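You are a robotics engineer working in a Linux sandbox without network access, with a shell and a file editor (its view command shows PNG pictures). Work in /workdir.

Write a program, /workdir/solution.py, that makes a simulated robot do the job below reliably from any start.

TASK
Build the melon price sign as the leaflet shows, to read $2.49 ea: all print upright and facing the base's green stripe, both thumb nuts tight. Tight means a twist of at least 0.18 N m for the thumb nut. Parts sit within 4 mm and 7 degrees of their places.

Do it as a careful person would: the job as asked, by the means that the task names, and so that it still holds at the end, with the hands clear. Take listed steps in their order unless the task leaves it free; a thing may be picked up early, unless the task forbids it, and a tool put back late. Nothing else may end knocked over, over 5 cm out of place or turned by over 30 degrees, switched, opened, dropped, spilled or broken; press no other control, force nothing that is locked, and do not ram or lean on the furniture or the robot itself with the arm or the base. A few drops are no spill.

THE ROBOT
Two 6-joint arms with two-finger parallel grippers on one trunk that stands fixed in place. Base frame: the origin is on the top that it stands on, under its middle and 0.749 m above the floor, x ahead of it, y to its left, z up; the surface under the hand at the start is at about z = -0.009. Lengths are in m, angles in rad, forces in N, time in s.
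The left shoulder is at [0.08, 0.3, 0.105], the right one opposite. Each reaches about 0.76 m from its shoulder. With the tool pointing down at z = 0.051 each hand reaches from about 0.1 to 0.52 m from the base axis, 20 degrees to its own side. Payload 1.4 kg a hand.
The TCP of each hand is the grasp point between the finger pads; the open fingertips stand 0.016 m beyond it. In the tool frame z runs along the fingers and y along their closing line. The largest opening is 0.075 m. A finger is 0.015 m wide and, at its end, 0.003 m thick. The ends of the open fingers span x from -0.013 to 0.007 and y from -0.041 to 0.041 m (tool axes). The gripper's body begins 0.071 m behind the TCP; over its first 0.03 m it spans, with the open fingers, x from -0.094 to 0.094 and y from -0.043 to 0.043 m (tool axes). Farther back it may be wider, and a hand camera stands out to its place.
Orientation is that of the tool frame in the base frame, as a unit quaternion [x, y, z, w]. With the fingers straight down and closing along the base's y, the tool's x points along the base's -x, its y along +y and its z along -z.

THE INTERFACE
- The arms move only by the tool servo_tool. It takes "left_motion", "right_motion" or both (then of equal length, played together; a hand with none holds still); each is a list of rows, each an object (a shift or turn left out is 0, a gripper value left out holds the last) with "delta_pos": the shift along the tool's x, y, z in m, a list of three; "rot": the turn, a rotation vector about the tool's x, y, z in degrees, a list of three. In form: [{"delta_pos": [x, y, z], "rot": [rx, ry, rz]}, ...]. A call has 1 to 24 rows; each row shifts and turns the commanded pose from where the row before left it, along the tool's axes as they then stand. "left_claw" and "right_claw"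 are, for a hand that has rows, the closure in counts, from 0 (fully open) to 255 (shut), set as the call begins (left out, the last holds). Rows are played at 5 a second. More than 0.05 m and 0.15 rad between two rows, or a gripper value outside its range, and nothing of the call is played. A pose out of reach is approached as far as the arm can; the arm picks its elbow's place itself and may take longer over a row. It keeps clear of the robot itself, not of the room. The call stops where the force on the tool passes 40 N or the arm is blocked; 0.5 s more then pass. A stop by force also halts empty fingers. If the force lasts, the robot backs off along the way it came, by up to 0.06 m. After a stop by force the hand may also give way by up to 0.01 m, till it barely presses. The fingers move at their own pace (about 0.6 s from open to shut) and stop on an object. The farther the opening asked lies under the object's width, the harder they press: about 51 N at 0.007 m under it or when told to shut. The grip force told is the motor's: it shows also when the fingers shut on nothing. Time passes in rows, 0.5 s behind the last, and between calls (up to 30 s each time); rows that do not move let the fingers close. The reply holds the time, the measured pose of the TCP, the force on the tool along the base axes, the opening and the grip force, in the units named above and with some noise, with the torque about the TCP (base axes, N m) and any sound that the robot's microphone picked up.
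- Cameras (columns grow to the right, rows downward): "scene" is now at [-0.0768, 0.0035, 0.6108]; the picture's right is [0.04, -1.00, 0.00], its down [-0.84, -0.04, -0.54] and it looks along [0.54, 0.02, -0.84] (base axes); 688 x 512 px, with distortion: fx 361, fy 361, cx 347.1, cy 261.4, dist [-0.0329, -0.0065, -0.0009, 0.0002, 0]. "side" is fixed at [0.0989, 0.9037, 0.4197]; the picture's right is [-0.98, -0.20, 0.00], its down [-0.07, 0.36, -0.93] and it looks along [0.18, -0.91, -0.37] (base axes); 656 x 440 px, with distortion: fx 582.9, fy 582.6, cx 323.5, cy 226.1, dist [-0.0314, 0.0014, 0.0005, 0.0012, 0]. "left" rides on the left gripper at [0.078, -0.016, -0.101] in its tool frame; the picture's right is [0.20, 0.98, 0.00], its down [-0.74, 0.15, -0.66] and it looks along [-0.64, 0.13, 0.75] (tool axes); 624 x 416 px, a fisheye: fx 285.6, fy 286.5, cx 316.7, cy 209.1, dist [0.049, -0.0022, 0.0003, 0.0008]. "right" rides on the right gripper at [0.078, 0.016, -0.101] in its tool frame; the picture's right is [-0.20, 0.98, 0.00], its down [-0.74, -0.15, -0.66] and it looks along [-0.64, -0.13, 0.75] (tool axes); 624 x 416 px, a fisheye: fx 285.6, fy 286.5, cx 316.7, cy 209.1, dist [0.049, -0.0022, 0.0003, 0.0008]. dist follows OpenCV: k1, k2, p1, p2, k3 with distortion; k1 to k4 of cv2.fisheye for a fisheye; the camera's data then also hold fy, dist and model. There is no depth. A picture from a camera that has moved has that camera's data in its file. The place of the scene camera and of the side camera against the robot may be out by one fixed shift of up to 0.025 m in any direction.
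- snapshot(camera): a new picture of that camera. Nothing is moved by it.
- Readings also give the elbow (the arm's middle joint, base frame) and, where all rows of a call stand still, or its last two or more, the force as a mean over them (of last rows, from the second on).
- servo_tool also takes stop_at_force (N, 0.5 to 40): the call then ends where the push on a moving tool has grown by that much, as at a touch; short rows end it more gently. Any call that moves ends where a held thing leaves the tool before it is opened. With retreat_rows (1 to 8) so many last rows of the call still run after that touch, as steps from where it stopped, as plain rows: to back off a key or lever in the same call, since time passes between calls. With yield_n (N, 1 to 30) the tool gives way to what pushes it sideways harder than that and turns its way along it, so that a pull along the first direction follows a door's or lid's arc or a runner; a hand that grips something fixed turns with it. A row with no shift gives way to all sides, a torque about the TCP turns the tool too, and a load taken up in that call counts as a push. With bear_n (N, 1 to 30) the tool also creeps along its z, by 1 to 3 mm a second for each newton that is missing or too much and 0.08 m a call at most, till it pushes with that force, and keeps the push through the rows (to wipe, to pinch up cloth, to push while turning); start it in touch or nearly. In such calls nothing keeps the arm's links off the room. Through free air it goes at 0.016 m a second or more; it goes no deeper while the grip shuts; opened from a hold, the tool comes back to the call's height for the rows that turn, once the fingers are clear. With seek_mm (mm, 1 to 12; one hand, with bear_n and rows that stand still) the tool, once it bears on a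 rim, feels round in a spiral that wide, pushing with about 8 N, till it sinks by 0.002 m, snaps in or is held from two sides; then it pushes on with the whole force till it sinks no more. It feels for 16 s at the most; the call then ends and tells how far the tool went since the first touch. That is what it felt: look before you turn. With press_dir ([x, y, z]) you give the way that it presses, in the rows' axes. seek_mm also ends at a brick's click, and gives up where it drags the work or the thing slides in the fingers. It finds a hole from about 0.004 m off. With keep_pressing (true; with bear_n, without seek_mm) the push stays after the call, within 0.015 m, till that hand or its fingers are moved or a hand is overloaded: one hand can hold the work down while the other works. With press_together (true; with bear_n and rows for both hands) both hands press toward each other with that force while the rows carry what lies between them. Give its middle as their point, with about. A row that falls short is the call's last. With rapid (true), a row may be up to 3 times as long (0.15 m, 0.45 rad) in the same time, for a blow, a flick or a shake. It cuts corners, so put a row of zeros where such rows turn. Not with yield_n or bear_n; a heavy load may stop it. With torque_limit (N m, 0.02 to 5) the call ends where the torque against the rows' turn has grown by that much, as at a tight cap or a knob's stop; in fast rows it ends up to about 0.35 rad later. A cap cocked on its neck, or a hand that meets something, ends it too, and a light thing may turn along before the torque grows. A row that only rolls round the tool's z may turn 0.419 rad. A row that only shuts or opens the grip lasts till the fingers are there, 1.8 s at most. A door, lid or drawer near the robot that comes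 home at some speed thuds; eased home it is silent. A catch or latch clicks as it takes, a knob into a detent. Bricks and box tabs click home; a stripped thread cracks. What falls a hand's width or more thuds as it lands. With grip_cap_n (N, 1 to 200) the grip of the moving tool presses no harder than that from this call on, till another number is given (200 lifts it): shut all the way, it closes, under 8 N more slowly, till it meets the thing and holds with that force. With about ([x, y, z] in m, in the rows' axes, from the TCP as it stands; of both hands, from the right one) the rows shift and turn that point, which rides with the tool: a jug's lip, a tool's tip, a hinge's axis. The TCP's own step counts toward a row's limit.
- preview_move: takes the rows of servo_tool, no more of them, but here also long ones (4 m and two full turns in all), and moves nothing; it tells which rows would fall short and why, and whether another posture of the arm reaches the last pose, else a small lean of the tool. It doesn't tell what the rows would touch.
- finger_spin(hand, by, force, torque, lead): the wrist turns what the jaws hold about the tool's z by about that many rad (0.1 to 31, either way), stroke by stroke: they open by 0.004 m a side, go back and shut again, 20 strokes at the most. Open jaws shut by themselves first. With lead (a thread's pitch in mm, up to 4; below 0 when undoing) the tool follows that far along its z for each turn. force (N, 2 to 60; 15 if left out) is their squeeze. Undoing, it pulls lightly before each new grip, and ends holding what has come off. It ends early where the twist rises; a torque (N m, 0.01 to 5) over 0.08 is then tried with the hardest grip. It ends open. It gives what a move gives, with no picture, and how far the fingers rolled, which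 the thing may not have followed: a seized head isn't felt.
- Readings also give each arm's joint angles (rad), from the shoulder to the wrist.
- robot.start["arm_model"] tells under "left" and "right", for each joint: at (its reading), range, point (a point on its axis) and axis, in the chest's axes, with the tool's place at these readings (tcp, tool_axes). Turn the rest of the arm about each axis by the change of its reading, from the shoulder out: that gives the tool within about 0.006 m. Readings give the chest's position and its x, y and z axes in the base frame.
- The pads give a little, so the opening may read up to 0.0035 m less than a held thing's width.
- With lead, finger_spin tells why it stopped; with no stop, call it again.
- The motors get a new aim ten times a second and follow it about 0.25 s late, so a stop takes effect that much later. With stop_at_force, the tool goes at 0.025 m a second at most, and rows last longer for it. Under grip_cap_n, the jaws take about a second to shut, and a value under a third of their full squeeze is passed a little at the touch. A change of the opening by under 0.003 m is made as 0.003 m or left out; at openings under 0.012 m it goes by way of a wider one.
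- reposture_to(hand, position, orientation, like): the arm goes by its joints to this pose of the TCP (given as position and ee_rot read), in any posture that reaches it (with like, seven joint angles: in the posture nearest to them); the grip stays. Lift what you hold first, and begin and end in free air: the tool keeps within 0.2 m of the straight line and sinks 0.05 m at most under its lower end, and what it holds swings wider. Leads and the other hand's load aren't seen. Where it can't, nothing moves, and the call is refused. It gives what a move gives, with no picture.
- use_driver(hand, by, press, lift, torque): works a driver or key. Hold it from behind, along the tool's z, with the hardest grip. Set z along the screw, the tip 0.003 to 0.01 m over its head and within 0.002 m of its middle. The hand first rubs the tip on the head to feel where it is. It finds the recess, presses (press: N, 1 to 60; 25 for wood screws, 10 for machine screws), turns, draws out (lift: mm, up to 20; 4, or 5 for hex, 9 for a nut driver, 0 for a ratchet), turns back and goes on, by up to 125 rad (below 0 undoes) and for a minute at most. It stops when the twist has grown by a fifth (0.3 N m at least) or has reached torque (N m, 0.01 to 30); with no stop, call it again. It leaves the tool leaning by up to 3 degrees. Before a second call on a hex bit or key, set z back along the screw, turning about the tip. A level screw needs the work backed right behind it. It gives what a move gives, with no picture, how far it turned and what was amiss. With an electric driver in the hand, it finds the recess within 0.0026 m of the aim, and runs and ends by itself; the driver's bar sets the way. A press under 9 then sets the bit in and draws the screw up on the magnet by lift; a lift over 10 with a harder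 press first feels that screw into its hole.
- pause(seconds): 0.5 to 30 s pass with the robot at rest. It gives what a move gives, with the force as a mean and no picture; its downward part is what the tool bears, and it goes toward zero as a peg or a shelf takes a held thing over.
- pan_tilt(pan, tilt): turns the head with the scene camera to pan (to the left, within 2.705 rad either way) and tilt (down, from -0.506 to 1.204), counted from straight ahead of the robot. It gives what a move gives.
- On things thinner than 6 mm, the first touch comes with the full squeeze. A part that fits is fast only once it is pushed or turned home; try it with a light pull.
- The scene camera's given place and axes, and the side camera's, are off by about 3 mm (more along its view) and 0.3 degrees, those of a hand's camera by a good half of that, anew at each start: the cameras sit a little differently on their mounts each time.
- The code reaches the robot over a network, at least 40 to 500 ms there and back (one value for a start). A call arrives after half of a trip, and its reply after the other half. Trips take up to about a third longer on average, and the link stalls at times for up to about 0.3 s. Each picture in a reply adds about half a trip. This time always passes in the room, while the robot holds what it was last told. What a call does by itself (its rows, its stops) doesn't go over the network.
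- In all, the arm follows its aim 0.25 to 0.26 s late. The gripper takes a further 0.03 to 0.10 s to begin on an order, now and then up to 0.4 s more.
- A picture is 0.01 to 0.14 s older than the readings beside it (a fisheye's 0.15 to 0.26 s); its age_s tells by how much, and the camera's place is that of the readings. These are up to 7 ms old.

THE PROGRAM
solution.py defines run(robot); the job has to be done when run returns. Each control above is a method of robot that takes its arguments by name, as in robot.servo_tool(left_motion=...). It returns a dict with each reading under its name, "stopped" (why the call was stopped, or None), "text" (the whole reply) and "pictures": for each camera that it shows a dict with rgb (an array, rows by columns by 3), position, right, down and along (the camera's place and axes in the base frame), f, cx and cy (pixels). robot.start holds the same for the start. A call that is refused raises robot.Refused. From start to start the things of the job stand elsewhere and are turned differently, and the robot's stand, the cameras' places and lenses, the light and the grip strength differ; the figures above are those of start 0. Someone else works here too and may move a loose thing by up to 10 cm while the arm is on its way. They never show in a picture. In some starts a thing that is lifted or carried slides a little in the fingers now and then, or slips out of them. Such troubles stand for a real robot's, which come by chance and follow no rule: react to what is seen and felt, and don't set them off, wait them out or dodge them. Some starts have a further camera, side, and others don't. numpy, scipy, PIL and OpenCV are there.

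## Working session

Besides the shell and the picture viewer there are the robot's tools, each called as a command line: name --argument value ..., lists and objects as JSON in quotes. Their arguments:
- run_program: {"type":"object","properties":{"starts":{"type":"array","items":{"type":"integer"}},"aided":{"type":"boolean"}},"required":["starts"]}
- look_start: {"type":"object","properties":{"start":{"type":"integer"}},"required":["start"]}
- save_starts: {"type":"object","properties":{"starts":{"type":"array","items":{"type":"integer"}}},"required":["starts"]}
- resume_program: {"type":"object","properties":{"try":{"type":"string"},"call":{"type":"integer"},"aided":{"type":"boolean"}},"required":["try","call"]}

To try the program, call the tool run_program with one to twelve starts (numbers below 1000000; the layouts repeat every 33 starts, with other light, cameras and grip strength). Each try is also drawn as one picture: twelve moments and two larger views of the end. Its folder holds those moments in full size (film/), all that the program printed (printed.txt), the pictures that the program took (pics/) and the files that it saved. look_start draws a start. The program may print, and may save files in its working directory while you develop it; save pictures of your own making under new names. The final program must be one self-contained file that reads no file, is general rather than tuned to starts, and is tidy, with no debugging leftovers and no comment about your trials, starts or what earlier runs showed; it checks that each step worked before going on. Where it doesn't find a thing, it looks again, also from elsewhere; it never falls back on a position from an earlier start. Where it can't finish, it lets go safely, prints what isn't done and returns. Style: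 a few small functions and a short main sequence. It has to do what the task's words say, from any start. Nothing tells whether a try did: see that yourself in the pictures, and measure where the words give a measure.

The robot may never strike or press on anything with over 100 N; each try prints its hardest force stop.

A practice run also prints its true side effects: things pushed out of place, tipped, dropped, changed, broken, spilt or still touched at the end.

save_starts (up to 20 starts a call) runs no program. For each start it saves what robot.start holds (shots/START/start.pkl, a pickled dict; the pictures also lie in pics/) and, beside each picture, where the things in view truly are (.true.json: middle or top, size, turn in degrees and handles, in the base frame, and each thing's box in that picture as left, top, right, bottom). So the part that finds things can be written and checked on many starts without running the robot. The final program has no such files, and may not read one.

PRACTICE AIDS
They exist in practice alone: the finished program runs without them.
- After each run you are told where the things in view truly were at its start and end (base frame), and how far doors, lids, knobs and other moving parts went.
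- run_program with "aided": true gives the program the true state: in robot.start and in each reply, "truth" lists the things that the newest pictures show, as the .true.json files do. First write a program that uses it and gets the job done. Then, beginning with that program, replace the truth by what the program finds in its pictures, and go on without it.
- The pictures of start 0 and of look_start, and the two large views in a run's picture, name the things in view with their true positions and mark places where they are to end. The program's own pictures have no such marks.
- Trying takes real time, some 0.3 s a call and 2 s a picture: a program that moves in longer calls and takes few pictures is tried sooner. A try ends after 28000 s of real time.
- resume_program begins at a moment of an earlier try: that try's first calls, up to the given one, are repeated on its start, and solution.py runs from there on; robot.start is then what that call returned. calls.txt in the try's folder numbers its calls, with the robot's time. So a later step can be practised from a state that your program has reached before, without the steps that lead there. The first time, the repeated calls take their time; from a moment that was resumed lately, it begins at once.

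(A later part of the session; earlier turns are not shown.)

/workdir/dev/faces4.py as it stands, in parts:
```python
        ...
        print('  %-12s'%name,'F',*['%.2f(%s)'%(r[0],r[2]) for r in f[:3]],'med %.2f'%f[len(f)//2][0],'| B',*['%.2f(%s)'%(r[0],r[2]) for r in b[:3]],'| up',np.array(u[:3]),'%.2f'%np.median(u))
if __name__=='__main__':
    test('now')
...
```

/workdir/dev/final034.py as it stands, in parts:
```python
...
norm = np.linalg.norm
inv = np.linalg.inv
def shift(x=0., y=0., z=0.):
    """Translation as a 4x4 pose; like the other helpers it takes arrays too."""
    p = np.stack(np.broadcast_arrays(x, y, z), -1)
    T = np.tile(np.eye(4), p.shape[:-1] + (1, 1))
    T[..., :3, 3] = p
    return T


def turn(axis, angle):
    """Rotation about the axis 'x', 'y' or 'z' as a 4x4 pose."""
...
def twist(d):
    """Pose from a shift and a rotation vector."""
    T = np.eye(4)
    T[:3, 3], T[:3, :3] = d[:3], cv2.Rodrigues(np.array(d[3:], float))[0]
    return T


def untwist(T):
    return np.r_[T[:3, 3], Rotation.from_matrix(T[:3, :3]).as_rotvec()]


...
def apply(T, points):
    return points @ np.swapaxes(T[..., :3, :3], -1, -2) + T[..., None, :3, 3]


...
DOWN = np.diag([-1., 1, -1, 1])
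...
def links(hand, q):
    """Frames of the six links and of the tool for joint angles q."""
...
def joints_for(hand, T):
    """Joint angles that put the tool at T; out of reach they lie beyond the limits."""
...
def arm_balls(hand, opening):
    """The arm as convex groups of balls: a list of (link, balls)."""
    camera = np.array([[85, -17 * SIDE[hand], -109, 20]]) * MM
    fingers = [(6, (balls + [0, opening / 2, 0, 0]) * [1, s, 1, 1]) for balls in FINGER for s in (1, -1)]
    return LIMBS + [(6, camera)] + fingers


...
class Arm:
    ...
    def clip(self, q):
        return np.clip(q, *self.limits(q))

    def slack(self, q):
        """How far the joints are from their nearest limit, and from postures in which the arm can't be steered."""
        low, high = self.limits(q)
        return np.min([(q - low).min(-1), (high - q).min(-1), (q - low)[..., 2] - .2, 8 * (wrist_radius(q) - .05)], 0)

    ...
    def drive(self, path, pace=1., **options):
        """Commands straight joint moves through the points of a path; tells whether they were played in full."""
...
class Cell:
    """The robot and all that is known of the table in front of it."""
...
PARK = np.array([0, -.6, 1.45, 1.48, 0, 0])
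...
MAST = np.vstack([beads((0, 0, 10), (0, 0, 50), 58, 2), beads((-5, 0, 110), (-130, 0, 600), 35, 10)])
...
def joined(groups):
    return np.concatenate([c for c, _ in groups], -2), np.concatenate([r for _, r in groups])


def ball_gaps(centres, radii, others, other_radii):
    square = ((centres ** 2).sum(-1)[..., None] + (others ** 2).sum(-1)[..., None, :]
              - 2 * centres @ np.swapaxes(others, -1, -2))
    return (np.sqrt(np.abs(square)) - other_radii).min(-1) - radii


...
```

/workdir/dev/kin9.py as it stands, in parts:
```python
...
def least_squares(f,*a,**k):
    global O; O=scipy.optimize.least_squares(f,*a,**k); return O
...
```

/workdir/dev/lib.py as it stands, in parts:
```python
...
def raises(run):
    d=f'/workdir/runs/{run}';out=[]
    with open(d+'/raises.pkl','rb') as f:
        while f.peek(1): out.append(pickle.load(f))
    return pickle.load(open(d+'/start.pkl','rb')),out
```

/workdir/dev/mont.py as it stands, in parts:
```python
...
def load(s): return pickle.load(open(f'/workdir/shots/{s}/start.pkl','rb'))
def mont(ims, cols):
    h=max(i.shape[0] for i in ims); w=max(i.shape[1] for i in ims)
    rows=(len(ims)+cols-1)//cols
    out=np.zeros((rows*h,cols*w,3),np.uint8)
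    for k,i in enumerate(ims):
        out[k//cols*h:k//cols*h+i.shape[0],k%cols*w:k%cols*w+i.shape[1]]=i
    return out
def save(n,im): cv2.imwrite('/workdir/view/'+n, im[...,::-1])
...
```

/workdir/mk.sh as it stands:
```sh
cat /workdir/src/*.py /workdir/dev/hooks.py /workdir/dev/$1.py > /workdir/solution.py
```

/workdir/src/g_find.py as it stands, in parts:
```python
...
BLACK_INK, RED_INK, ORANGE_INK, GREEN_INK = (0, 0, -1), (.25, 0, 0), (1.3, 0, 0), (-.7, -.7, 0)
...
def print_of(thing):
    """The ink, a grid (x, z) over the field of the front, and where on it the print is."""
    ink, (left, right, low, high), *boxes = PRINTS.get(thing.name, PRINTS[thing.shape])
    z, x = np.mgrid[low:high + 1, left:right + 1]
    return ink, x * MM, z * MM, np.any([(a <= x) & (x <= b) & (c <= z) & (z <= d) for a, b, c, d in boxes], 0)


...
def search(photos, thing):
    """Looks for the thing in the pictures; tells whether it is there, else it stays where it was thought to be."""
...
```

```bash
cd /workdir; ./ed <<'E'
@@ g span
    def amount(zone):
==
def face_views(arm, thing):
==
    ink, _, _, mask = print_of(thing)
    level, zones = colours @ ink, (mask[seen], mask[::-1, ::-1][seen])
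    if ink is BLACK_INK:
        level = cv2.morphologyEx(np.where(seen, level, level.max()), cv2.MORPH_TOPHAT, np.ones((11, 11)))
    level = level[seen]
    amounts = [level[zone].mean() - np.median(level[~zone]) for zone in zones if zone.any()]
    upright, upturned = zones @ (level - level.mean())
    return max(amounts, default=0), upturned > upright


E
cd dev; sed -i '/_a=amounts_of_print/,$d' faces4.py; python faces4.py; cat > m5.py <<'E'
def run(robot):
    cell = Cell(robot); arm = cell.arms[1]; rng = np.random.default_rng(0); out = []; t0 = time.time()
    for a in cell.arms: a.drive([np.r_[a.q[0], .1, 1.2, 1.45, 0, 0], PARK])
    cell.arms[0].drive([PARK + [1, 0, 0, 0, 0, 0]])
    while len(out) < 700 and time.time() - t0 < 420:
        p = rng.uniform([0, -.48, 0], [.17, .36, .04]); p[1] = rng.uniform(-.45, -.15) if rng.random() < .4 else p[1]
        yaw = np.arctan2(p[1] + .3, max(p[0] - .06, .03)) + rng.uniform(-2, 2)
        T = shift(*p) @ turn('z', yaw) @ turn('y', rng.uniform(-.6, .5)) @ DOWN @ turn('x', rng.uniform(-.6, .6))
        d = np.array([abs(rng.normal()), .6 * rng.normal(), abs(rng.normal())]); d /= norm(d)
        Ts = shift(*np.outer(d, np.linspace(.11, 0, 23))) @ T; ok = arm.slack(joints_for('right', Ts)) > 0
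        n = np.argmin(np.r_[ok, False])
        if n < 10: continue
        Ts = Ts[:n]; steps = [untwist(s) for s in inv(np.r_[[arm.aim], Ts[:-1]]) @ Ts]
        try: r = robot.preview_move(right_motion=[{'delta_pos': s[:3].tolist(), 'rot': np.degrees(s[3:]).tolist()} for s in steps])
        except robot.Refused as e: r = dict(text='REFUSED ' + str(e))
        out.append((Ts, r['text']))
    pickle.dump((out, cell.arms[0].q, {k: v for k, v in r.items() if k != 'truth'}), open('probe.pkl', 'wb')); print(len(out), time.time() - t0)
E
cd ..; bash mk.sh m5
```

```text
now
  base         F 0.29(30163:89) 0.46(30191:369) 0.48(35184:224) med 0.63 | B 0.02(30164:364) 0.02(35189:80) 0.01(30165:98) | up [1. 1. 1.] 1.00
  melon topper F 0.26(35174:548) 0.29(35187:139) 0.29(35187:286) med 0.33 | B 0.03(30169:521) 0.03(35177:583) 0.03(30169:523) | up [1. 1. 1.] 1.00
  name panel   F 0.17(35181:416) 0.26(30161:268) 0.28(30169:506) med 0.34 | B 0.04(30179:322) 0.03(35172:546) 0.03(30168:521) | up [1. 1. 1.] 1.00
  origin strip F 0.11(30164:229*) 0.11(35186:259) 0.13(35189:231*) med 0.23 | B 0.05(30161:200*) 0.02(35172:261*) 0.02(30166:274) | up [1. 1. 1.] 1.00
  star topper  F 0.15(30163:381) 0.15(35187:295) 0.15(35187:48) med 0.20 | B 0.00(35177:587) 0.00(30165:521) 0.00(35177:526) | up [0. 0. 0.] 1.00
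  tile $       F 0.28(35185:601) 0.30(35185:483) 0.31(35185:436) med 0.46 | B 0.06(35187:27) 0.04(30169:215*) 0.02(35172:323) | up [1. 1. 1.] 1.00
  tile 2.      F 0.24(35213:441) 0.24(35185:601) 0.25(35184:62) med 0.33 | B 0.03(30169:215*) 0.01(35177:48) 0.01(35189:80) | up [1. 1. 1.] 1.00
  tile 4       F 0.36(35213:484) 0.37(35213:486) 0.44(35185:483) med 0.56 | B 0.01(35172:128) 0.01(30179:115) 0.01(35177:72) | up [1. 1. 1.] 1.00
  tile 9       F 0.51(30162:124) 0.52(35185:528) 0.53(30167:203*) med 0.59 | B 0.01(30164:364) 0.01(30165:134) 0.01(30179:187) | up [1. 1. 1.] 1.00
  tile ea      F 0.33(35185:601) 0.40(35184:464) 0.40(35185:87) med 0.54 | B 0.01(35187:141) 0.01(35177:362) 0.01(30165:191) | up [1. 1. 1.] 1.00
```

run_program --starts '[185]' --aided true

```text
start 185: the program ran to its end; ended at 56 s after 703 calls; force stops 0; side effects: none; picture: runs/036_start185/film.png
truly, at the start (base frame, m): sign base middle [0.283, -0.147, 0.01], turned -104.0 degrees; nine tile middle [0.186, 0.253, 0.038], turned -77.0 degrees; dollar tile middle [0.198, 0.2, 0.038], turned -77.0 degrees; two tile middle [0.222, 0.095, 0.038], turned -77.0 degrees; each tile middle [0.266, 0.215, 0.07], turned -77.0 degrees; four tile middle [0.278, 0.163, 0.07], turned -77.0 degrees; grooved post middle [0.435, 0.218, 0.086], turned -88.0 degrees; grooved post middle [0.436, 0.158, 0.086], turned -88.0 degrees; origin strip middle [0.439, -0.346, 0.007], turned 104.0 degrees; name panel middle [0.249, -0.504, 0.025], turned -108.0 degrees; cross bar middle [0.354, -0.509, 0.004], turned -95.0 degrees; melon topper middle [0.441, 0.006, 0.035], turned -88.0 degrees; star topper middle [0.439, 0.088, 0.046], turned -88.0 degrees; thumb nut middle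 [0.148, -0.057, 0.005], turned -63.0 degrees; thumb nut middle [0.139, -0.201, 0.005], turned -176.0 degrees; five tile middle [0.254, 0.268, 0.07], turned -77.0 degrees
truly, at the end (base frame, m): sign base middle [0.283, -0.147, 0.01], turned -104.0 degrees; nine tile middle [0.186, 0.253, 0.038], turned -77.0 degrees; dollar tile middle [0.198, 0.2, 0.038], turned -77.0 degrees; two tile middle [0.222, 0.095, 0.038], turned -77.0 degrees; each tile middle [0.266, 0.215, 0.07], turned -77.0 degrees; four tile middle [0.278, 0.163, 0.07], turned -77.0 degrees; grooved post middle [0.435, 0.218, 0.086], turned -88.0 degrees; grooved post middle [0.436, 0.158, 0.086], turned -88.0 degrees; origin strip middle [0.439, -0.346, 0.007], turned 104.0 degrees; name panel middle [0.249, -0.504, 0.025], turned -108.0 degrees; cross bar middle [0.354, -0.509, 0.004], turned -95.0 degrees; melon topper middle [0.441, 0.006, 0.035], turned -88.0 degrees; star topper middle [0.439, 0.088, 0.046], turned -88.0 degrees; five tile middle [0.254, 0.268, 0.07], turned -77.0 degrees; panel holder middle [0.225, -0.496, 0.005], turned -108.0 degrees; seven tile middle [0.21, 0.147, 0.038], turned -77.0 degrees
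700 152.78305983543396
```

```bash
cd /workdir/dev; cat > /tmp/t1.py <<'E'
import sys;sys.path.insert(0,'/workdir/dev')
from lib import *
import re
P,ql,r=pickle.load(open('/workdir/runs/036_start185/probe.pkl','rb'))
print(r.keys())
print(collections.Counter(x for T,t in P for x in set(re.findall(r'row \d+: ([^;]*)',t))))
k=0
for T,t in P:
    if 'body' in t and k<2: print(len(T),t[:700]);k+=1
print([t for T,t in P if 'body' not in t][0][:300])
E
python /tmp/t1.py
```

```text
dict_keys(['stopped', 'text', 'right hand would fall short', 'pictures'])
Counter({"the arm would meet the robot's body": 367, 'joint 4 at its end (1 is at the shoulder)': 210, 'the arm would meet the other arm': 15})
23 right hand would fall short: row 11, 12, 13, 14, 15, 16, 17, 18, 19, 20, 21, 22, 23 (row 11: the arm would meet the robot's body; short by 0.004 m and 0.0 rad; no clear posture reaches the last pose from here)
23 right hand would fall short: row 20, 21, 22, 23 (row 20: the arm would meet the robot's body; short by 0.005 m and 0.0 rad; no clear posture reaches the last pose from here)
every row is in reach
```

```bash
cd /workdir/dev; cat > guard.py <<'E'
from lib import *
import re
P,ql,r=pickle.load(open('/workdir/runs/036_start185/probe.pkl','rb'))
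B=[];OK=[]
for T,t in P:
    m=re.search(r'\(row (\d+): ([^;]*); short by ([\d.]+)',t)
    if not m: OK+=list(T[-1::-4]);continue
    k=int(m[1])-1;OK+=list(T[:k][-1::-4])
    if 'body' in m[2] and k>0 and float(m[3])<.012:
        d=(T[k-1]-T[k])[:3,3];B.append(shift(*d/norm(d)*float(m[3]))@T[k])
B=np.array(B);OK=np.array(OK)
def balls(T,hand='right',w=.075):
    F=links(hand,joints_for(hand,T));G=[(apply(F[l],b[:,:3]),b[:,3]) for l,b in arm_balls(hand,w)][3:]
    return *joined(G),np.concatenate([[i]*len(g[1]) for i,g in enumerate(G)])
if __name__=='__main__':
    print(len(B),len(OK));c,r,g=balls(OK)
    # free space map: distance from grid points to the nearest accepted ball
    from scipy.spatial import cKDTree
    ims=[]
    for z in(0,.02,.04,.06,.09,.12):
        G=np.moveaxis(np.mgrid[-.05:.2:.002,-.5:.4:.002,z:z+1e-4],0,-1)[:,:,0]
        d=np.min([cKDTree(c[:,k]).query(G)[0]-r[k] for k in range(len(r))],0);im=cv2.applyColorMap(np.uint8(np.clip(d/.05,0,1)*255),cv2.COLORMAP_JET)[...,::-1].copy();im[::25]//=2;im[:,::25]//=2
        ims.append(cv2.resize(im,None,fx=1.6,fy=1.6));cv2.putText(ims[-1],str(z),(3,190),0,.6,(255,255,255),1)
    save('g.png',mont(ims,2))
E
python guard.py
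```

```text
268 1531
```

View /workdir/view/g.png

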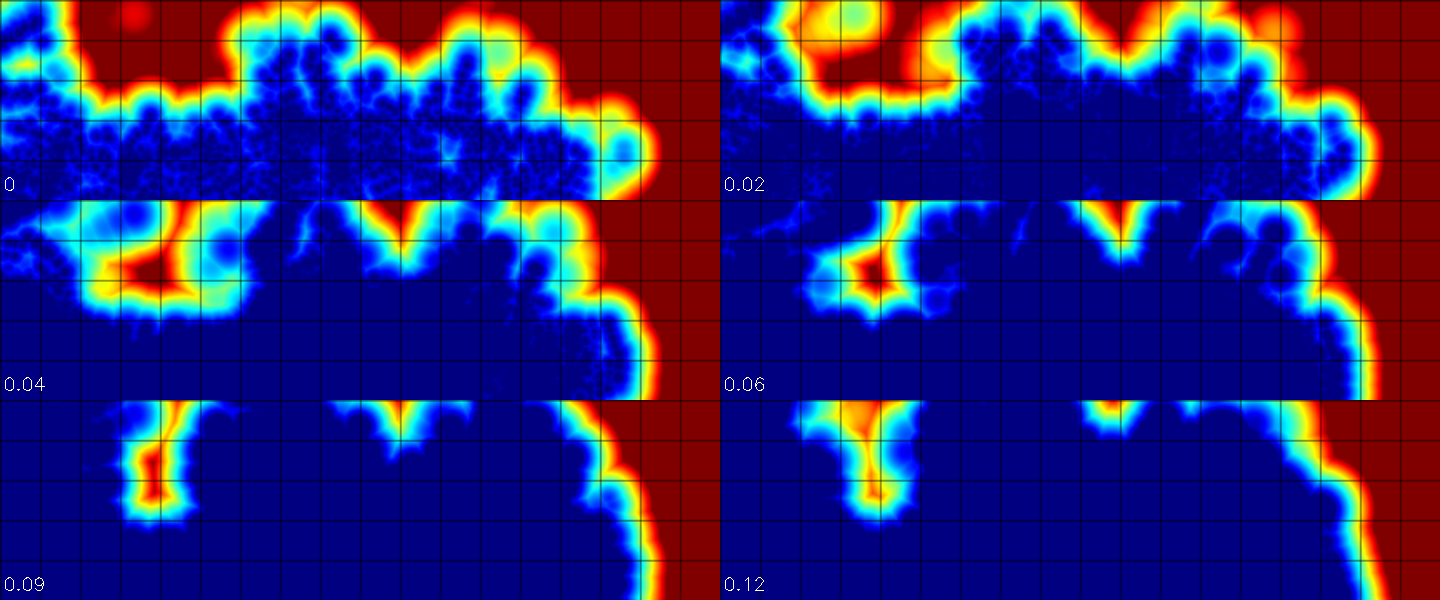

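```bash
cd /workdir/dev; cat > /tmp/t1.py <<'E'
import sys;sys.path.insert(0,'/workdir/dev')
from guard import *
from scipy.optimize import least_squares
c,r,g=balls(B);own=B[:,1,3]<-.12;mast=np.abs(B[:,1,3])<.12
def gap(c,hx,hy,top,cy=-.3,cx=.06):
    o=np.abs(c-[cx,cy,top-.1])-[hx,hy,.1];return norm(np.maximum(o,0),axis=-1)+np.minimum(o.max(-1),0)-r
for top in(.01,.02,.03,.04,.05,.06):
    d=gap(c[own],.04,.1,top);print(top,np.percentile(d.min(1),[0,5,25,50,75,95,100])*1000,np.bincount(g[d.argmin(1)]))
d=ball_gaps(c[mast],r,MAST[:,:3],MAST[:,3]);print('mast',np.percentile(d.min(1),[0,5,25,50,75,95,100])*1000,np.bincount(g[d.argmin(1)]))
o=B[:,1,3]>.12;d=gap(c[o],.04,.1,.02,.3);print('other',o.sum(),np.percentile(d.min(1),[0,5,25,50,75,95,100])*1000)
d=gap(c[own],.04,.1,.02);k=np.argsort(d.min(1))
for i in k[::5]: j=d[i].argmin();print('%.0f'%(d[i].min()*1000),g[j],(c[own][i,j]*1000).round(),(B[own][i,:3,3]*1000).round(),B[own][i,:3,0],B[own][i,:3,2])
E
python /tmp/t1.py
```

```text
0.01 [ -8.39  10.99  27.66  41.3   64.66  90.51 113.12] [ 0  0  0  0  0 11 84 86 15 11]
0.02 [ -8.39   5.26  21.03  33.96  57.54  85.84 103.31] [ 0  0  0  0  0 14 76 83 18 16]
0.03 [-8.39  3.36 15.13 28.08 51.2  82.74 95.86] [ 0  0  0  0  0 18 67 73 26 23]
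0.04 [-8.39 -0.44 10.27 23.35 46.21 75.03 92.92] [ 0  0  0  0  0 23 64 59 28 33]
0.05 [-8.39 -2.16  5.17 20.24 43.41 65.54 90.18] [ 0  0  1  0  0 26 53 54 36 37]
0.06 [-8.39 -4.67  2.52 16.46 38.81 57.79 87.52] [ 0  0  2  0  0 29 45 46 43 42]
mast [-27.97 -21.98 -17.63 -12.07  -7.73  16.07  49.84] [ 4  0  8  1  1  5  6  1 23  2]
other 10 [ 7.6  11.35 22.49 23.12 33.57 40.7  42.68]
-8 7 [  93. -312.   -2.] [ 114. -276.    5.] [-0.9   0.3   0.31] [-0.34 -0.02 -0.94]
2 9 [ 109. -398.   35.] [ 182. -339.   10.] [0.26 0.85 0.47] [ 0.15  0.44 -0.88]
5 7 [ 105. -392.   27.] [ 148. -402.   17.] [0.65 0.74 0.18] [-0.04  0.27 -0.96]
9 6 [ 112. -200.   22.] [ 155. -189.   11.] [ 0.48 -0.7  -0.53] [-0.22  0.49 -0.84]
11 8 [ 107. -401.   45.] [ 153. -459.   22.] [-0.76 -0.57 -0.32] [ 0.53 -0.25 -0.81]
13 8 [ 114. -187.   27.] [ 156. -163.    8.] [ 0.47 -0.88 -0.11] [ 0.11  0.18 -0.98]
14 7 [ 107. -390.   34.] [ 142. -390.   58.] [-0.15  0.99 -0.02] [ 0.23  0.02 -0.97]
15 6 [ 111. -210.   33.] [ 146. -232.   38.] [-0.43 -0.84  0.34] [-0.39 -0.17 -0.91]
16 7 [ 118. -214.   26.] [ 146. -187.   39.] [-0.71  0.67 -0.22] [ 0.22 -0.09 -0.97]
19 6 [  69. -180.   23.] [ 101. -153.   26.] [ 0.49 -0.77 -0.41] [-0.5   0.13 -0.85]
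20 7 [ 104. -409.   40.] [ 114. -445.   58.] [0.81 0.35 0.47] [ 0.47  0.09 -0.88]
22 8 [ 113. -181.   43.] [ 186. -158.   42.] [ 0.78 -0.58  0.25] [ 0.47  0.27 -0.84]
24 8 [  93. -425.   35.] [  96. -469.   30.] [-1.   -0.01 -0.06] [ 0.06 -0.25 -0.97]
25 7 [ 106. -332.   46.] [ 138. -359.   40.] [ 0.51  0.85 -0.12] [-0.49  0.18 -0.86]
27 7 [ 108. -221.   47.] [  91. -183.   49.] [-0.85 -0.51 -0.13] [ 0.27 -0.21 -0.94]
28 5 [ 116. -270.   65.] [  73. -147.   17.] [ 0.18 -0.83 -0.52] [-0.39  0.42 -0.81]
29 6 [ 128. -411.   -9.] [  99. -437.    6.] [-0.46  0.85  0.25] [-0.19  0.18 -0.96]
30 8 [ 134. -347.   36.] [ 158. -382.    4.] [-0.88 -0.25 -0.41] [ 0.35  0.25 -0.9 ]
30 7 [ 133. -351.   19.] [ 173. -344.   18.] [-0.29  0.84 -0.47] [-0.16 -0.52 -0.84]
32 7 [ 127. -328.   40.] [ 161. -304.   42.] [-0.66  0.74 -0.14] [-0.15 -0.3  -0.94]
34 7 [ 108. -418.   52.] [ 128. -457.   64.] [0.91 0.11 0.4 ] [ 0.41 -0.21 -0.89]
34 8 [ 123. -198.   63.] [ 197. -188.   41.] [ 0.04 -0.86 -0.5 ] [ 0.49  0.46 -0.75]
37 9 [ 114. -440.   34.] [ 166. -436.   29.] [-0.08  0.98 -0.18] [ 0.45 -0.13 -0.88]
39 6 [ 104. -236.   60.] [ 122. -268.   81.] [-0.93 -0.36 -0.02] [ 0.08 -0.16 -0.98]
40 7 [  53. -407.   61.] [  90. -427.   65.] [ 0.35  0.85 -0.38] [-0.41 -0.23 -0.88]
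42 6 [  81. -156.    6.] [ 108. -154.   39.] [-0.29 -0.95  0.12] [ 0.49 -0.26 -0.83]
45 6 [ 146. -380.   18.] [ 139. -414.   41.] [-0.79  0.54  0.31] [-0.42 -0.1  -0.9 ]
48 6 [ 124. -158.   37.] [ 165. -155.   45.] [ 0.   -1.   -0.09] [ 0.31  0.08 -0.95]
50 5 [  52. -374.   90.] [ 157. -450.   39.] [-0.89  0.18 -0.43] [ 0.32 -0.42 -0.85]
52 7 [ 146. -427.   35.] [ 181. -406.   40.] [-0.56  0.82 -0.07] [ 0.23  0.08 -0.97]
55 7 [ 151. -306.   44.] [ 180. -276.   48.] [-0.67  0.53 -0.52] [ 0.19 -0.56 -0.81]
58 6 [ 140. -273.   63.] [ 176. -260.   81.] [ 0.36 -0.91  0.23] [ 0.16 -0.19 -0.97]
59 5 [  98. -375.   99.] [  46. -485.   33.] [ 0.07  0.94 -0.34] [-0.27 -0.31 -0.91]
63 6 [ 122. -351.   80.] [ 124. -391.   95.] [-0.97  0.01 -0.24] [ 0.24  0.02 -0.97]
67 6 [ 122. -184.   82.] [ 151. -210.   97.] [-0.73 -0.67 -0.16] [ 0.11  0.12 -0.99]
69 7 [ 162. -261.   59.] [ 192. -233.   63.] [-0.63  0.63 -0.45] [ 0.44 -0.18 -0.88]
71 6 [ 148. -183.   72.] [ 181. -209.   70.] [-0.71 -0.68 -0.17] [-0.18  0.41 -0.89]
77 5 [ 120. -246.  115.] [ 139. -135.   33.] [-0.51 -0.83 -0.21] [-0.35  0.43 -0.83]
80 6 [ 132. -444.   81.] [  95. -465.   81.] [-0.33  0.86 -0.4 ] [ 0.5  -0.2  -0.84]
85 7 [ 178. -302.   61.] [ 190. -262.   64.] [-0.9   0.2  -0.39] [ 0.41  0.07 -0.91]
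92 6 [ 183. -269.   63.] [ 190. -303.   86.] [-1.   -0.07 -0.07] [ 0.08 -0.22 -0.97]
101 7 [ 127. -462.   97.] [ 161. -436.   99.] [-0.63  0.66 -0.41] [ 0.   -0.52 -0.85]
```

```bash
cd /workdir/dev; cat > /tmp/t1.py <<'E'
import sys;sys.path.insert(0,'/workdir/dev')
from guard import *
def table(T,w=.075,hand='right'):
    F=links(hand,joints_for(hand,T));G=[(apply(F[l],b[:,:3]),b[:,3]) for l,b in arm_balls(hand,w)]
    O=[G[3],joined(G[4:7]),G[7],G[8],joined(G[9:11]),joined(G[11:13])];out=[]
    for c,r in O:
        row=[ball_gaps(c,r,*G[k]).min(1) for k in(0,1)]+[ball_gaps(c,r,MAST[:,:3],MAST[:,3]).min(1)]
        for hx,hy,top in((.036,.1,.02),(.036,.04,.06)):
            o=np.abs(np.stack([c[...,0],np.abs(c[...,1]),c[...,2]],-1)-[.06,.3,top-.1])-[hx,hy,.1];row.append((norm(np.maximum(o,0),axis=-1)+np.minimum(o.max(-1),0)-r).min(1))
        out.append(row)
    return np.moveaxis(out,-1,0)*1000
b,o=table(B),table(OK);m=np.sort(np.r_[b,o],0)[2];print(m.round())
m=np.minimum(m,15);res=(b-m).reshape(len(b),-1);print(np.percentile(res.min(1),[5,25,50,75,90,95,100]))
for k in np.unique(res.argmin(1)): s=res.argmin(1)==k;print(divmod(k,5),s.sum(),np.percentile(b.reshape(len(b),-1)[s,k],[0,25,50,75,100]).round())
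i=np.argsort(-res.min(1))[:70:4]
for j in i: print(res[j].min().round(),divmod(int(res[j].argmin()),5),(B[j][:3,3]*1000).round(),B[j][:3,0],B[j][:3,2],joints_for('right',B[j]))
E
python /tmp/t1.py
```

```text
[[ 11.  35. -28.  84.  65.]
 [-13.  17. -20.  33.  22.]
 [-18.  -3. -18.  47.  23.]
 [ -9.  -9. -20.  29.   9.]
 [ -6.  37. -11.  -3.   2.]
 [ -9.  13. -21.   5.   0.]]
[-0.42  4.03  7.74 12.86 19.5  23.94 41.11]
(np.int64(0), np.int64(0)) 4 [-3.  8. 16. 23. 33.]
(np.int64(0), np.int64(2)) 5 [-28. -28. -23. -22. -21.]
(np.int64(1), np.int64(0)) 3 [-8. -5. -2.  4. 10.]
(np.int64(1), np.int64(1)) 4 [12. 15. 19. 24. 33.]
(np.int64(1), np.int64(2)) 9 [-28. -18. -15. -14. -11.]
(np.int64(1), np.int64(4)) 1 [30. 30. 30. 30. 30.]
(np.int64(2), np.int64(0)) 2 [-21. -20. -19. -18. -16.]
(np.int64(2), np.int64(1)) 7 [-10.  -2.   4.   9.  16.]
(np.int64(2), np.int64(2)) 1 [-19. -19. -19. -19. -19.]
(np.int64(2), np.int64(4)) 1 [15. 15. 15. 15. 15.]
(np.int64(3), np.int64(0)) 39 [-9. -5. -4. -1. 11.]
(np.int64(3), np.int64(1)) 22 [-9. -6. -4. -0. 14.]
(np.int64(3), np.int64(2)) 5 [-20. -16. -13. -12. -12.]
(np.int64(3), np.int64(3)) 2 [29. 30. 32. 33. 35.]
(np.int64(3), np.int64(4)) 1 [1. 1. 1. 1. 1.]
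(np.int64(4), np.int64(0)) 2 [-6. -3. -1.  2.  4.]
(np.int64(4), np.int64(2)) 9 [-13.  -7.  -4.  -3.  -2.]
(np.int64(4), np.int64(3)) 21 [ 0. 10. 15. 21. 38.]
(np.int64(4), np.int64(4)) 5 [-4.  4.  4. 22. 23.]
(np.int64(5), np.int64(0)) 62 [-14.  -2.   1.   3.  19.]
(np.int64(5), np.int64(1)) 12 [12. 15. 20. 27. 42.]
(np.int64(5), np.int64(2)) 21 [-21. -18. -11.  -8.  -4.]
(np.int64(5), np.int64(3)) 26 [ 4. 16. 23. 26. 42.]
(np.int64(5), np.int64(4)) 4 [-2.  0.  4. 11. 19.]
41.0 (4, 3) [110. 163.  53.] [-0.79 -0.57  0.22] [-0.46  0.32 -0.83] [ 1.21  0.77  1.21  1.    0.58 -0.7 ]
29.0 (5, 3) [ 106. -120.   60.] [ 0.95 -0.04  0.32] [ 0.31  0.39 -0.87] [ 1.95 -0.65  2.68  0.84 -0.45  1.28]
27.0 (4, 3) [ 83. 180.  54.] [ 0.58 -0.65 -0.49] [-0.28  0.41 -0.87] [1.47 0.58 1.38 0.77 0.33 0.74]
26.0 (5, 3) [  82. -117.   37.] [ 0.93 -0.06 -0.37] [-0.31  0.44 -0.85] [ 1.29 -0.75  2.7   0.81  0.43  1.62]
23.0 (1, 0) [ 179. -399.   36.] [ 0.2   0.96 -0.19] [ 0.39 -0.26 -0.89] [-1.13 -0.82  2.73  0.8   0.24 -0.65]
22.0 (5, 3) [ 150. -483.   72.] [0.86 0.18 0.47] [ 0.5  -0.45 -0.74] [-1.83 -0.71  2.77  0.69  0.64 -1.38]
20.0 (4, 4) [119. 200.  43.] [ 0.94  0.12 -0.33] [-0.35  0.36 -0.86] [1.4  0.6  1.42 0.79 0.42 1.73]
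19.0 (5, 0) [ 153. -181.   49.] [ 0.91 -0.39  0.17] [ 0.17 -0.02 -0.98] [ 1.4  -0.49  2.53  1.09 -0.17  1.34]
18.0 (5, 3) [  96. -469.   30.] [-1.   -0.01 -0.06] [ 0.06 -0.25 -0.97] [-1.06 -0.54  2.62  0.81 -0.07  1.07]
18.0 (5, 3) [ 150. -444.   38.] [0.6  0.8  0.07] [ 0.36 -0.19 -0.91] [-1.54 -0.51  2.63  0.8   0.36 -0.73]
18.0 (4, 3) [ 136. -429.   27.] [0.91 0.35 0.24] [ 0.11  0.35 -0.93] [-1.48 -0.03  2.38  1.15  0.14 -1.23]
17.0 (5, 2) [173. -29.  25.] [ 0.5  -0.85  0.15] [ 0.41  0.08 -0.91] [ 1.49  0.18  2.14  0.7  -0.42  0.66]
15.0 (5, 0) [ 190. -344.   58.] [-0.75 -0.64 -0.14] [ 0.29 -0.13 -0.95] [ 0.06 -0.73  2.58  1.02 -0.15  0.65]
14.0 (5, 3) [ 151. -169.   27.] [ 0.52 -0.78 -0.33] [-0.02  0.38 -0.92] [ 0.96 -0.69  2.67  0.84  0.24  1.13]
14.0 (3, 3) [ 45. -88.  22.] [-0.44 -0.73 -0.52] [-0.16  0.63 -0.76] [ 1.35 -0.65  2.81  0.33  0.3  -0.28]
13.0 (5, 0) [ 199. -322.   70.] [-0.58 -0.65 -0.49] [ 0.39  0.3  -0.87] [-0.41 -0.77  2.53  1.11  0.45  1.16]
13.0 (5, 0) [ 184. -247.   28.] [-0.37  0.88  0.29] [ 0.03  0.33 -0.94] [-0.29 -0.41  2.63  0.99  0.33 -0.9 ]
13.0 (4, 3) [ 116. -201.   18.] [-1.    0.08  0.04] [-0.04 -0.12 -0.99] [ 0.82 -0.33  2.55  1.04 -0.05 -0.9 ]
```

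```bash
cd /workdir/dev; sed -i '/^b,o=table/,$d' /tmp/t1.py; cp /tmp/t1.py guard2.py; cat > /tmp/t2.py <<'E'
import sys;sys.path.insert(0,'/workdir/dev')
from guard2 import *
b=table(B);sel=(b[:,:,0].min(1)>12)&(b[:,:4,1].min(1)>10)&(b[:,:,2].min(1)>5);T=B[sel];W=np.full(len(T),.075)
start,R=raises('035_start185')
T=np.r_[T,[links('right',st['arms'][1]['q'])[-1] for a,st,n in R[:0]]] if 0 else T
print(len(T));o=table(OK);TO=OK[(o[:,4:,3].min(1)<30)];print(len(TO))
u=np.linspace(-1,1,7);S=np.array([p for p in itertools.product(u,u[::3],u) if np.abs(p).max()==1])
def gap(T,p,w=.075):
    c=apply(twist(np.r_[p[:3],p[6:8],0]),S*p[3:6])+[0,w/2,0];c=apply(T,np.r_[c,c*[1,-1,1]]);c[...,1]=np.abs(c[...,1]);out=[]
    for hx,hy,top in((p[8],p[9],p[10]),(.036,.04,.06)):
        o=np.abs(c-[.06,.3,top-.1])-[hx,hy,.1];out.append((norm(np.maximum(o,0),axis=-1)+np.minimum(o.max(-1),0)).min(1))
    return np.min(out,0)*1000
for p0 in ([-.04,.012,-.025,.048,.012,.041,0,0,.036,.1,.02],[-.02,.012,-.025,.03,.012,.05,.2,.5,.036,.1,.02],[-.02,.012,-.025,.02,.012,.05,.2,.5,.036,.1,.06]):
    p0=np.array(p0);r=least_squares(lambda p:np.r_[gap(T,p),np.minimum(gap(TO,p),0),(p-p0)*np.r_[[30]*6,1,1,300,300,30]],p0,loss='soft_l1',f_scale=2,x_scale=np.r_[[.01]*6,.2,.2,[.01]*3])
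    print((r.x*1000).round(),np.percentile(gap(T,r.x),[0,5,25,50,75,95,100]),np.sort(gap(TO,r.x))[:3])
E
python /tmp/t2.py
```

```text
53
179Traceback (most recent call last):
  File "/tmp/t2.py", line 14, in <module>
    p0=np.array(p0);r=least_squares(lambda p:np.r_[gap(T,p),np.minimum(gap(TO,p),0),(p-p0)*np.r_[[30]*6,1,1,300,300,30]],p0,loss='soft_l1',f_scale=2,x_scale=np.r_[[.01]*6,.2,.2,[.01]*3])
                      ^^^^^^^^^^^^^
NameError: name 'least_squares' is not defined
```

```bash
cd /workdir/dev; sed -i '2a from scipy.optimize import least_squares' /tmp/t2.py; python /tmp/t2.py
```

```text
53
179
[ -41.   -0.  -71.   64.   15.   50.  131. -443.   38.  114.   53.] [-7.15 -4.93 -1.11  1.83  5.34 16.97 47.98] [-14.23  -9.16  -8.12]
[ -38.   -9.  -51.   30.   24.   49.  233. 1114.   37.  110.   65.] [-6.45 -4.89 -0.84  1.26  4.48 20.87 74.37] [-6.54 -6.19 -5.05]
[-20.  11. -37.  29.  10.  47. 380. 351.  25. 101.  64.] [ -4.66  -3.1   -1.5    0.74   5.44  25.63 103.41] [-15.28  -5.66  -3.88]
```

```bash
cd /workdir; ls; wc -l src/*.py; cat src/e_motion.py
```

```text
dev
ed
lg
lk
mk.sh
nut
pics
runs
shots
solution.py
src
start0
view
   120 src/a_geom.py
   157 src/b_shapes.py
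   300 src/c_belief.py
   334 src/d_vision.py
   181 src/e_motion.py
   197 src/f_plan.py
   403 src/g_find.py
   637 src/h_task.py
  2329 total


# ---------------------------------------------------------------- moving without touching

PARK = np.array([0, -.6, 1.45, 1.48, 0, 0])
ESCAPE = np.array([.025, .06, .12])
MAST = np.vstack([beads((0, 0, 10), (0, 0, 50), 58, 2), beads((-5, 0, 110), (-130, 0, 600), 35, 10)])


class Room:
    """All that an arm must keep clear of. Spared things are left out; postures are those of the other arm."""

    def __init__(self, arm, spared=(), postures=None):
        self.arm, self.load = arm, arm.held()
        solids = arm.cell.solids([self.load, *spared])
        self.poses, self.halves = inv([T for T, _ in solids]), np.array([half for _, half in solids])
        other = arm.other()
        groups = other.balls(other.q, 0)[:1]
        for q in [other.q] if postures is None else postures:
            groups += [(centres, radii + .012 * (radii > .03)) for centres, radii in other.balls(q, other.opening)[1:]]
        self.posts = np.vstack([MAST, np.column_stack(joined(groups))])

    def gaps(self, centres, radii):
        """Clearance of each ball from the surroundings."""
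        gap = ball_gaps(centres, radii, self.posts[:, :3], self.posts[:, 3])
        points = np.ascontiguousarray(centres.reshape(-1, 3).T)
        for T, half in zip(self.poses, self.halves):
            outside = np.maximum(np.abs(T[:3, :3] @ points + T[:3, 3:]) - half[:, None], 0)
            gap = np.minimum(gap, np.sqrt((outside ** 2).sum(0)).reshape(gap.shape) - radii)
        return gap

    def check(self, q, opening, loaded=False):
        """Centres and clearances of the arm's balls, for a list of readings q."""
        groups = self.arm.balls(q, opening)
        if loaded and self.load:
            points = self.load.shape.points
            groups.append((apply(self.arm.frames(q)[-1] @ self.load.local(), points), np.full(len(points), .002)))
        (centres, radii), outer = joined(groups[1:]), joined(groups[4:])
        gap = self.gaps(centres, radii)
        own = gap[:, -len(outer[1]):]
        inner = joined([(c, r + margin) for (c, r), margin in zip(groups, (.003, 0, -.005))])
        np.minimum(own, ball_gaps(*outer, *inner), out=own)
        return centres, gap

    def clearance(self, q, opening, loaded=False):
        return self.check(q, opening, loaded)[1].min(1) if len(q) else np.zeros(0)


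def joined(groups):
    return np.concatenate([c for c, _ in groups], -2), np.concatenate([r for _, r in groups])


def ball_gaps(centres, radii, others, other_radii):
    square = ((centres ** 2).sum(-1)[..., None] + (others ** 2).sum(-1)[..., None, :]
              - 2 * centres @ np.swapaxes(others, -1, -2))
    return (np.sqrt(np.abs(square)) - other_radii).min(-1) - radii


def route(arm, goal):
    """A joint path to the goal that keeps a margin, which may shrink only toward its two ends."""
    room, random = Room(arm), arm.cell.random
    end_centres, end_gaps = room.check(np.array([arm.q, goal]), arm.opening, True)
    end_margins = end_gaps - .3 * np.abs(end_gaps) - .001

    def free(a, b, margin=.025, growth=.15):
        for step in (.2, .025):
            q = np.linspace(a, b, int(np.abs(b - a).max() / step) + 3)
            centres, gaps = room.check(q, arm.opening, True)
            away = norm(centres[:, None] - end_centres, axis=-1)
            if wrist_radius(q).min() < .04 or (gaps < np.minimum(margin, (end_margins + growth * away).min(1))).any():
                return False
        return True

    if end_gaps[1].min() < -.004:
        return []
    if free(arm.q, goal):
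        return [goal]
    trees = [[[arm.q]], [[goal]]]
    for tree in trees:
        T = arm.frames(tree[0][0])[-1]
        back, *sideways = (T @ shift(side * ESCAPE, 0, -ESCAPE) for side in (0, 1, -1))
        for escape in (back, shift(z=ESCAPE) @ T, *sideways):
            path = tree[0]
            for via in arm.clip(arm.joints(escape)):
                if free(path[-1], via, growth=.06):
                    path = path + [via]
                    tree.append(path)
    for attempt in range(500):
        caution, boldness = (.025 - attempt * 3e-5, .15 - attempt * 2e-4), min(1, .15 + attempt / 80)
        via = arm.q + np.clip(random.uniform(-.3, 1.3), 0, 1) * (goal - arm.q)
        via[1:5] += random.uniform(0, boldness) * (PARK - via)[1:5]
        via = arm.clip(np.clip(via + random.normal(0, .4 * boldness * random.random(), 6), LOW + .03, HIGH - .03))
        reached = []
        for tree in trees:
            nearest = sorted(tree, key=lambda path: norm(path[-1] - via))[:3]
            reached.append(next((path + [via] for path in nearest if free(path[-1], via, *caution)), None))
            tree += filter(None, reached[-1:])
        if all(reached):
            rest, path = reached[0] + reached[1][-2::-1], []
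            while len(rest) > 1:
                rest = rest[next(k for k in range(len(rest) - 1, 0, -1) if k == 1 or free(rest[0], rest[k])):]
                path.append(rest[0])
            return path
    return []


def reach(arm, q):
    """Goes to the readings q if there is a free way; tells whether there was."""
    for load in filter(None, [arm.held(), arm.other().held()]):
        load.loosen(load.slide(2, 1))
    for _ in range(2):
        path = route(arm, arm.clip(q))
        if not path:
            return False
        arm.bias *= .3
        if arm.drive(path[:-1] + [path[-1] + lead(arm, *[arm.q, *path][-2:])]):
            arm.trim_aim()
            break
    return True


def travel(arm, q):
    if not reach(arm, q):
        raise Setback(f'no free way for the {arm.hand} arm')


def lead(arm, start, goal):
    """How far the command must run ahead for the joints to get to the goal against their friction."""
    return friction(goal) * np.clip((goal - start) / .002, -1, 1) + arm.bias


def make_way(arm, postures):
    """Parks the arm high up and clear of the postures that the other arm is going to take."""
    parks = PARK + np.outer([0, .5, 1, -.5, 1.4], [SIDE[arm.hand], 0, 0, 0, 0, 0])
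    parks[:, 5] = 0 if arm.held() else arm.q[5]
    theirs = joined([group for q in postures for group in arm.other().balls(q, .075)])
    room = np.minimum(ball_gaps(*joined(arm.balls(parks, .075)[2:]), *theirs).min(1), .09)
    order = np.argsort((Room(arm, postures=[]).clearance(parks, .075) < .03) - room, kind='stable')
    return any(np.abs(arm.q - q).max() < .1 or reach(arm, q) for q in parks[order])


def park_both(cell):
    """Parks the arms in whichever order they get past each other."""
    for arm in 2 * cell.arms:
        make_way(arm, [arm.other().q])


def open_to(arm, opening):
    """Sets the opening of the empty hand, after withdrawing it if something is near the fingers."""
    if abs(arm.opening - opening) < .002:
        return
    if min(Room(arm).clearance(arm.q[None], w)[0] for w in np.linspace(arm.opening, opening, 4)) < .005:
        if not make_way(arm, [arm.other().q]):
            raise Setback(f'no room to open the {arm.hand} hand')
    arm.grip(opening)


def steer(arm, T, pace=.4):
    """Moves the tool in a straight line to a pose close by."""
    if norm((arm.frames(arm.clip(arm.joints(T)))[-1] - T)[:3, 3]) > .008:
        raise Setback(f'the {arm.hand} arm is at the end of its reach')
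    move, ahead = untwist(inv(arm.pose()) @ T), lead(arm, arm.q, arm.joints(T))
    shares = np.linspace(0, 1, int(max(norm(move[:3]) / .015, norm(move[3:]) / .13)) + 2)[1:]
    arm.drive([arm.joints(arm.pose() @ twist(move * u)) + ahead for u in shares], pace)


def learn(arm, T, gain=.4):
    """Remembers by how much the joints fell short of the tool pose T."""
    bias = arm.bias + gain * (arm.joints(T) - arm.q)
    move = jacobian(arm.frames(arm.q), T[:3, 3]) @ bias
    arm.bias = bias / max(1, norm(move[:3]) / .009, norm(move[3:]) / .03, norm(bias) / .08)


def settle(arm, target, tolerance=.001, tries=4):
    """Steers until the tool is at the pose that target() gives."""
    for _ in range(tries):
        error = untwist(inv(arm.pose()) @ target())
        if norm(error[:3]) + .03 * norm(error[3:]) < tolerance:
            break
        steer(arm, target())
        learn(arm, target())
```

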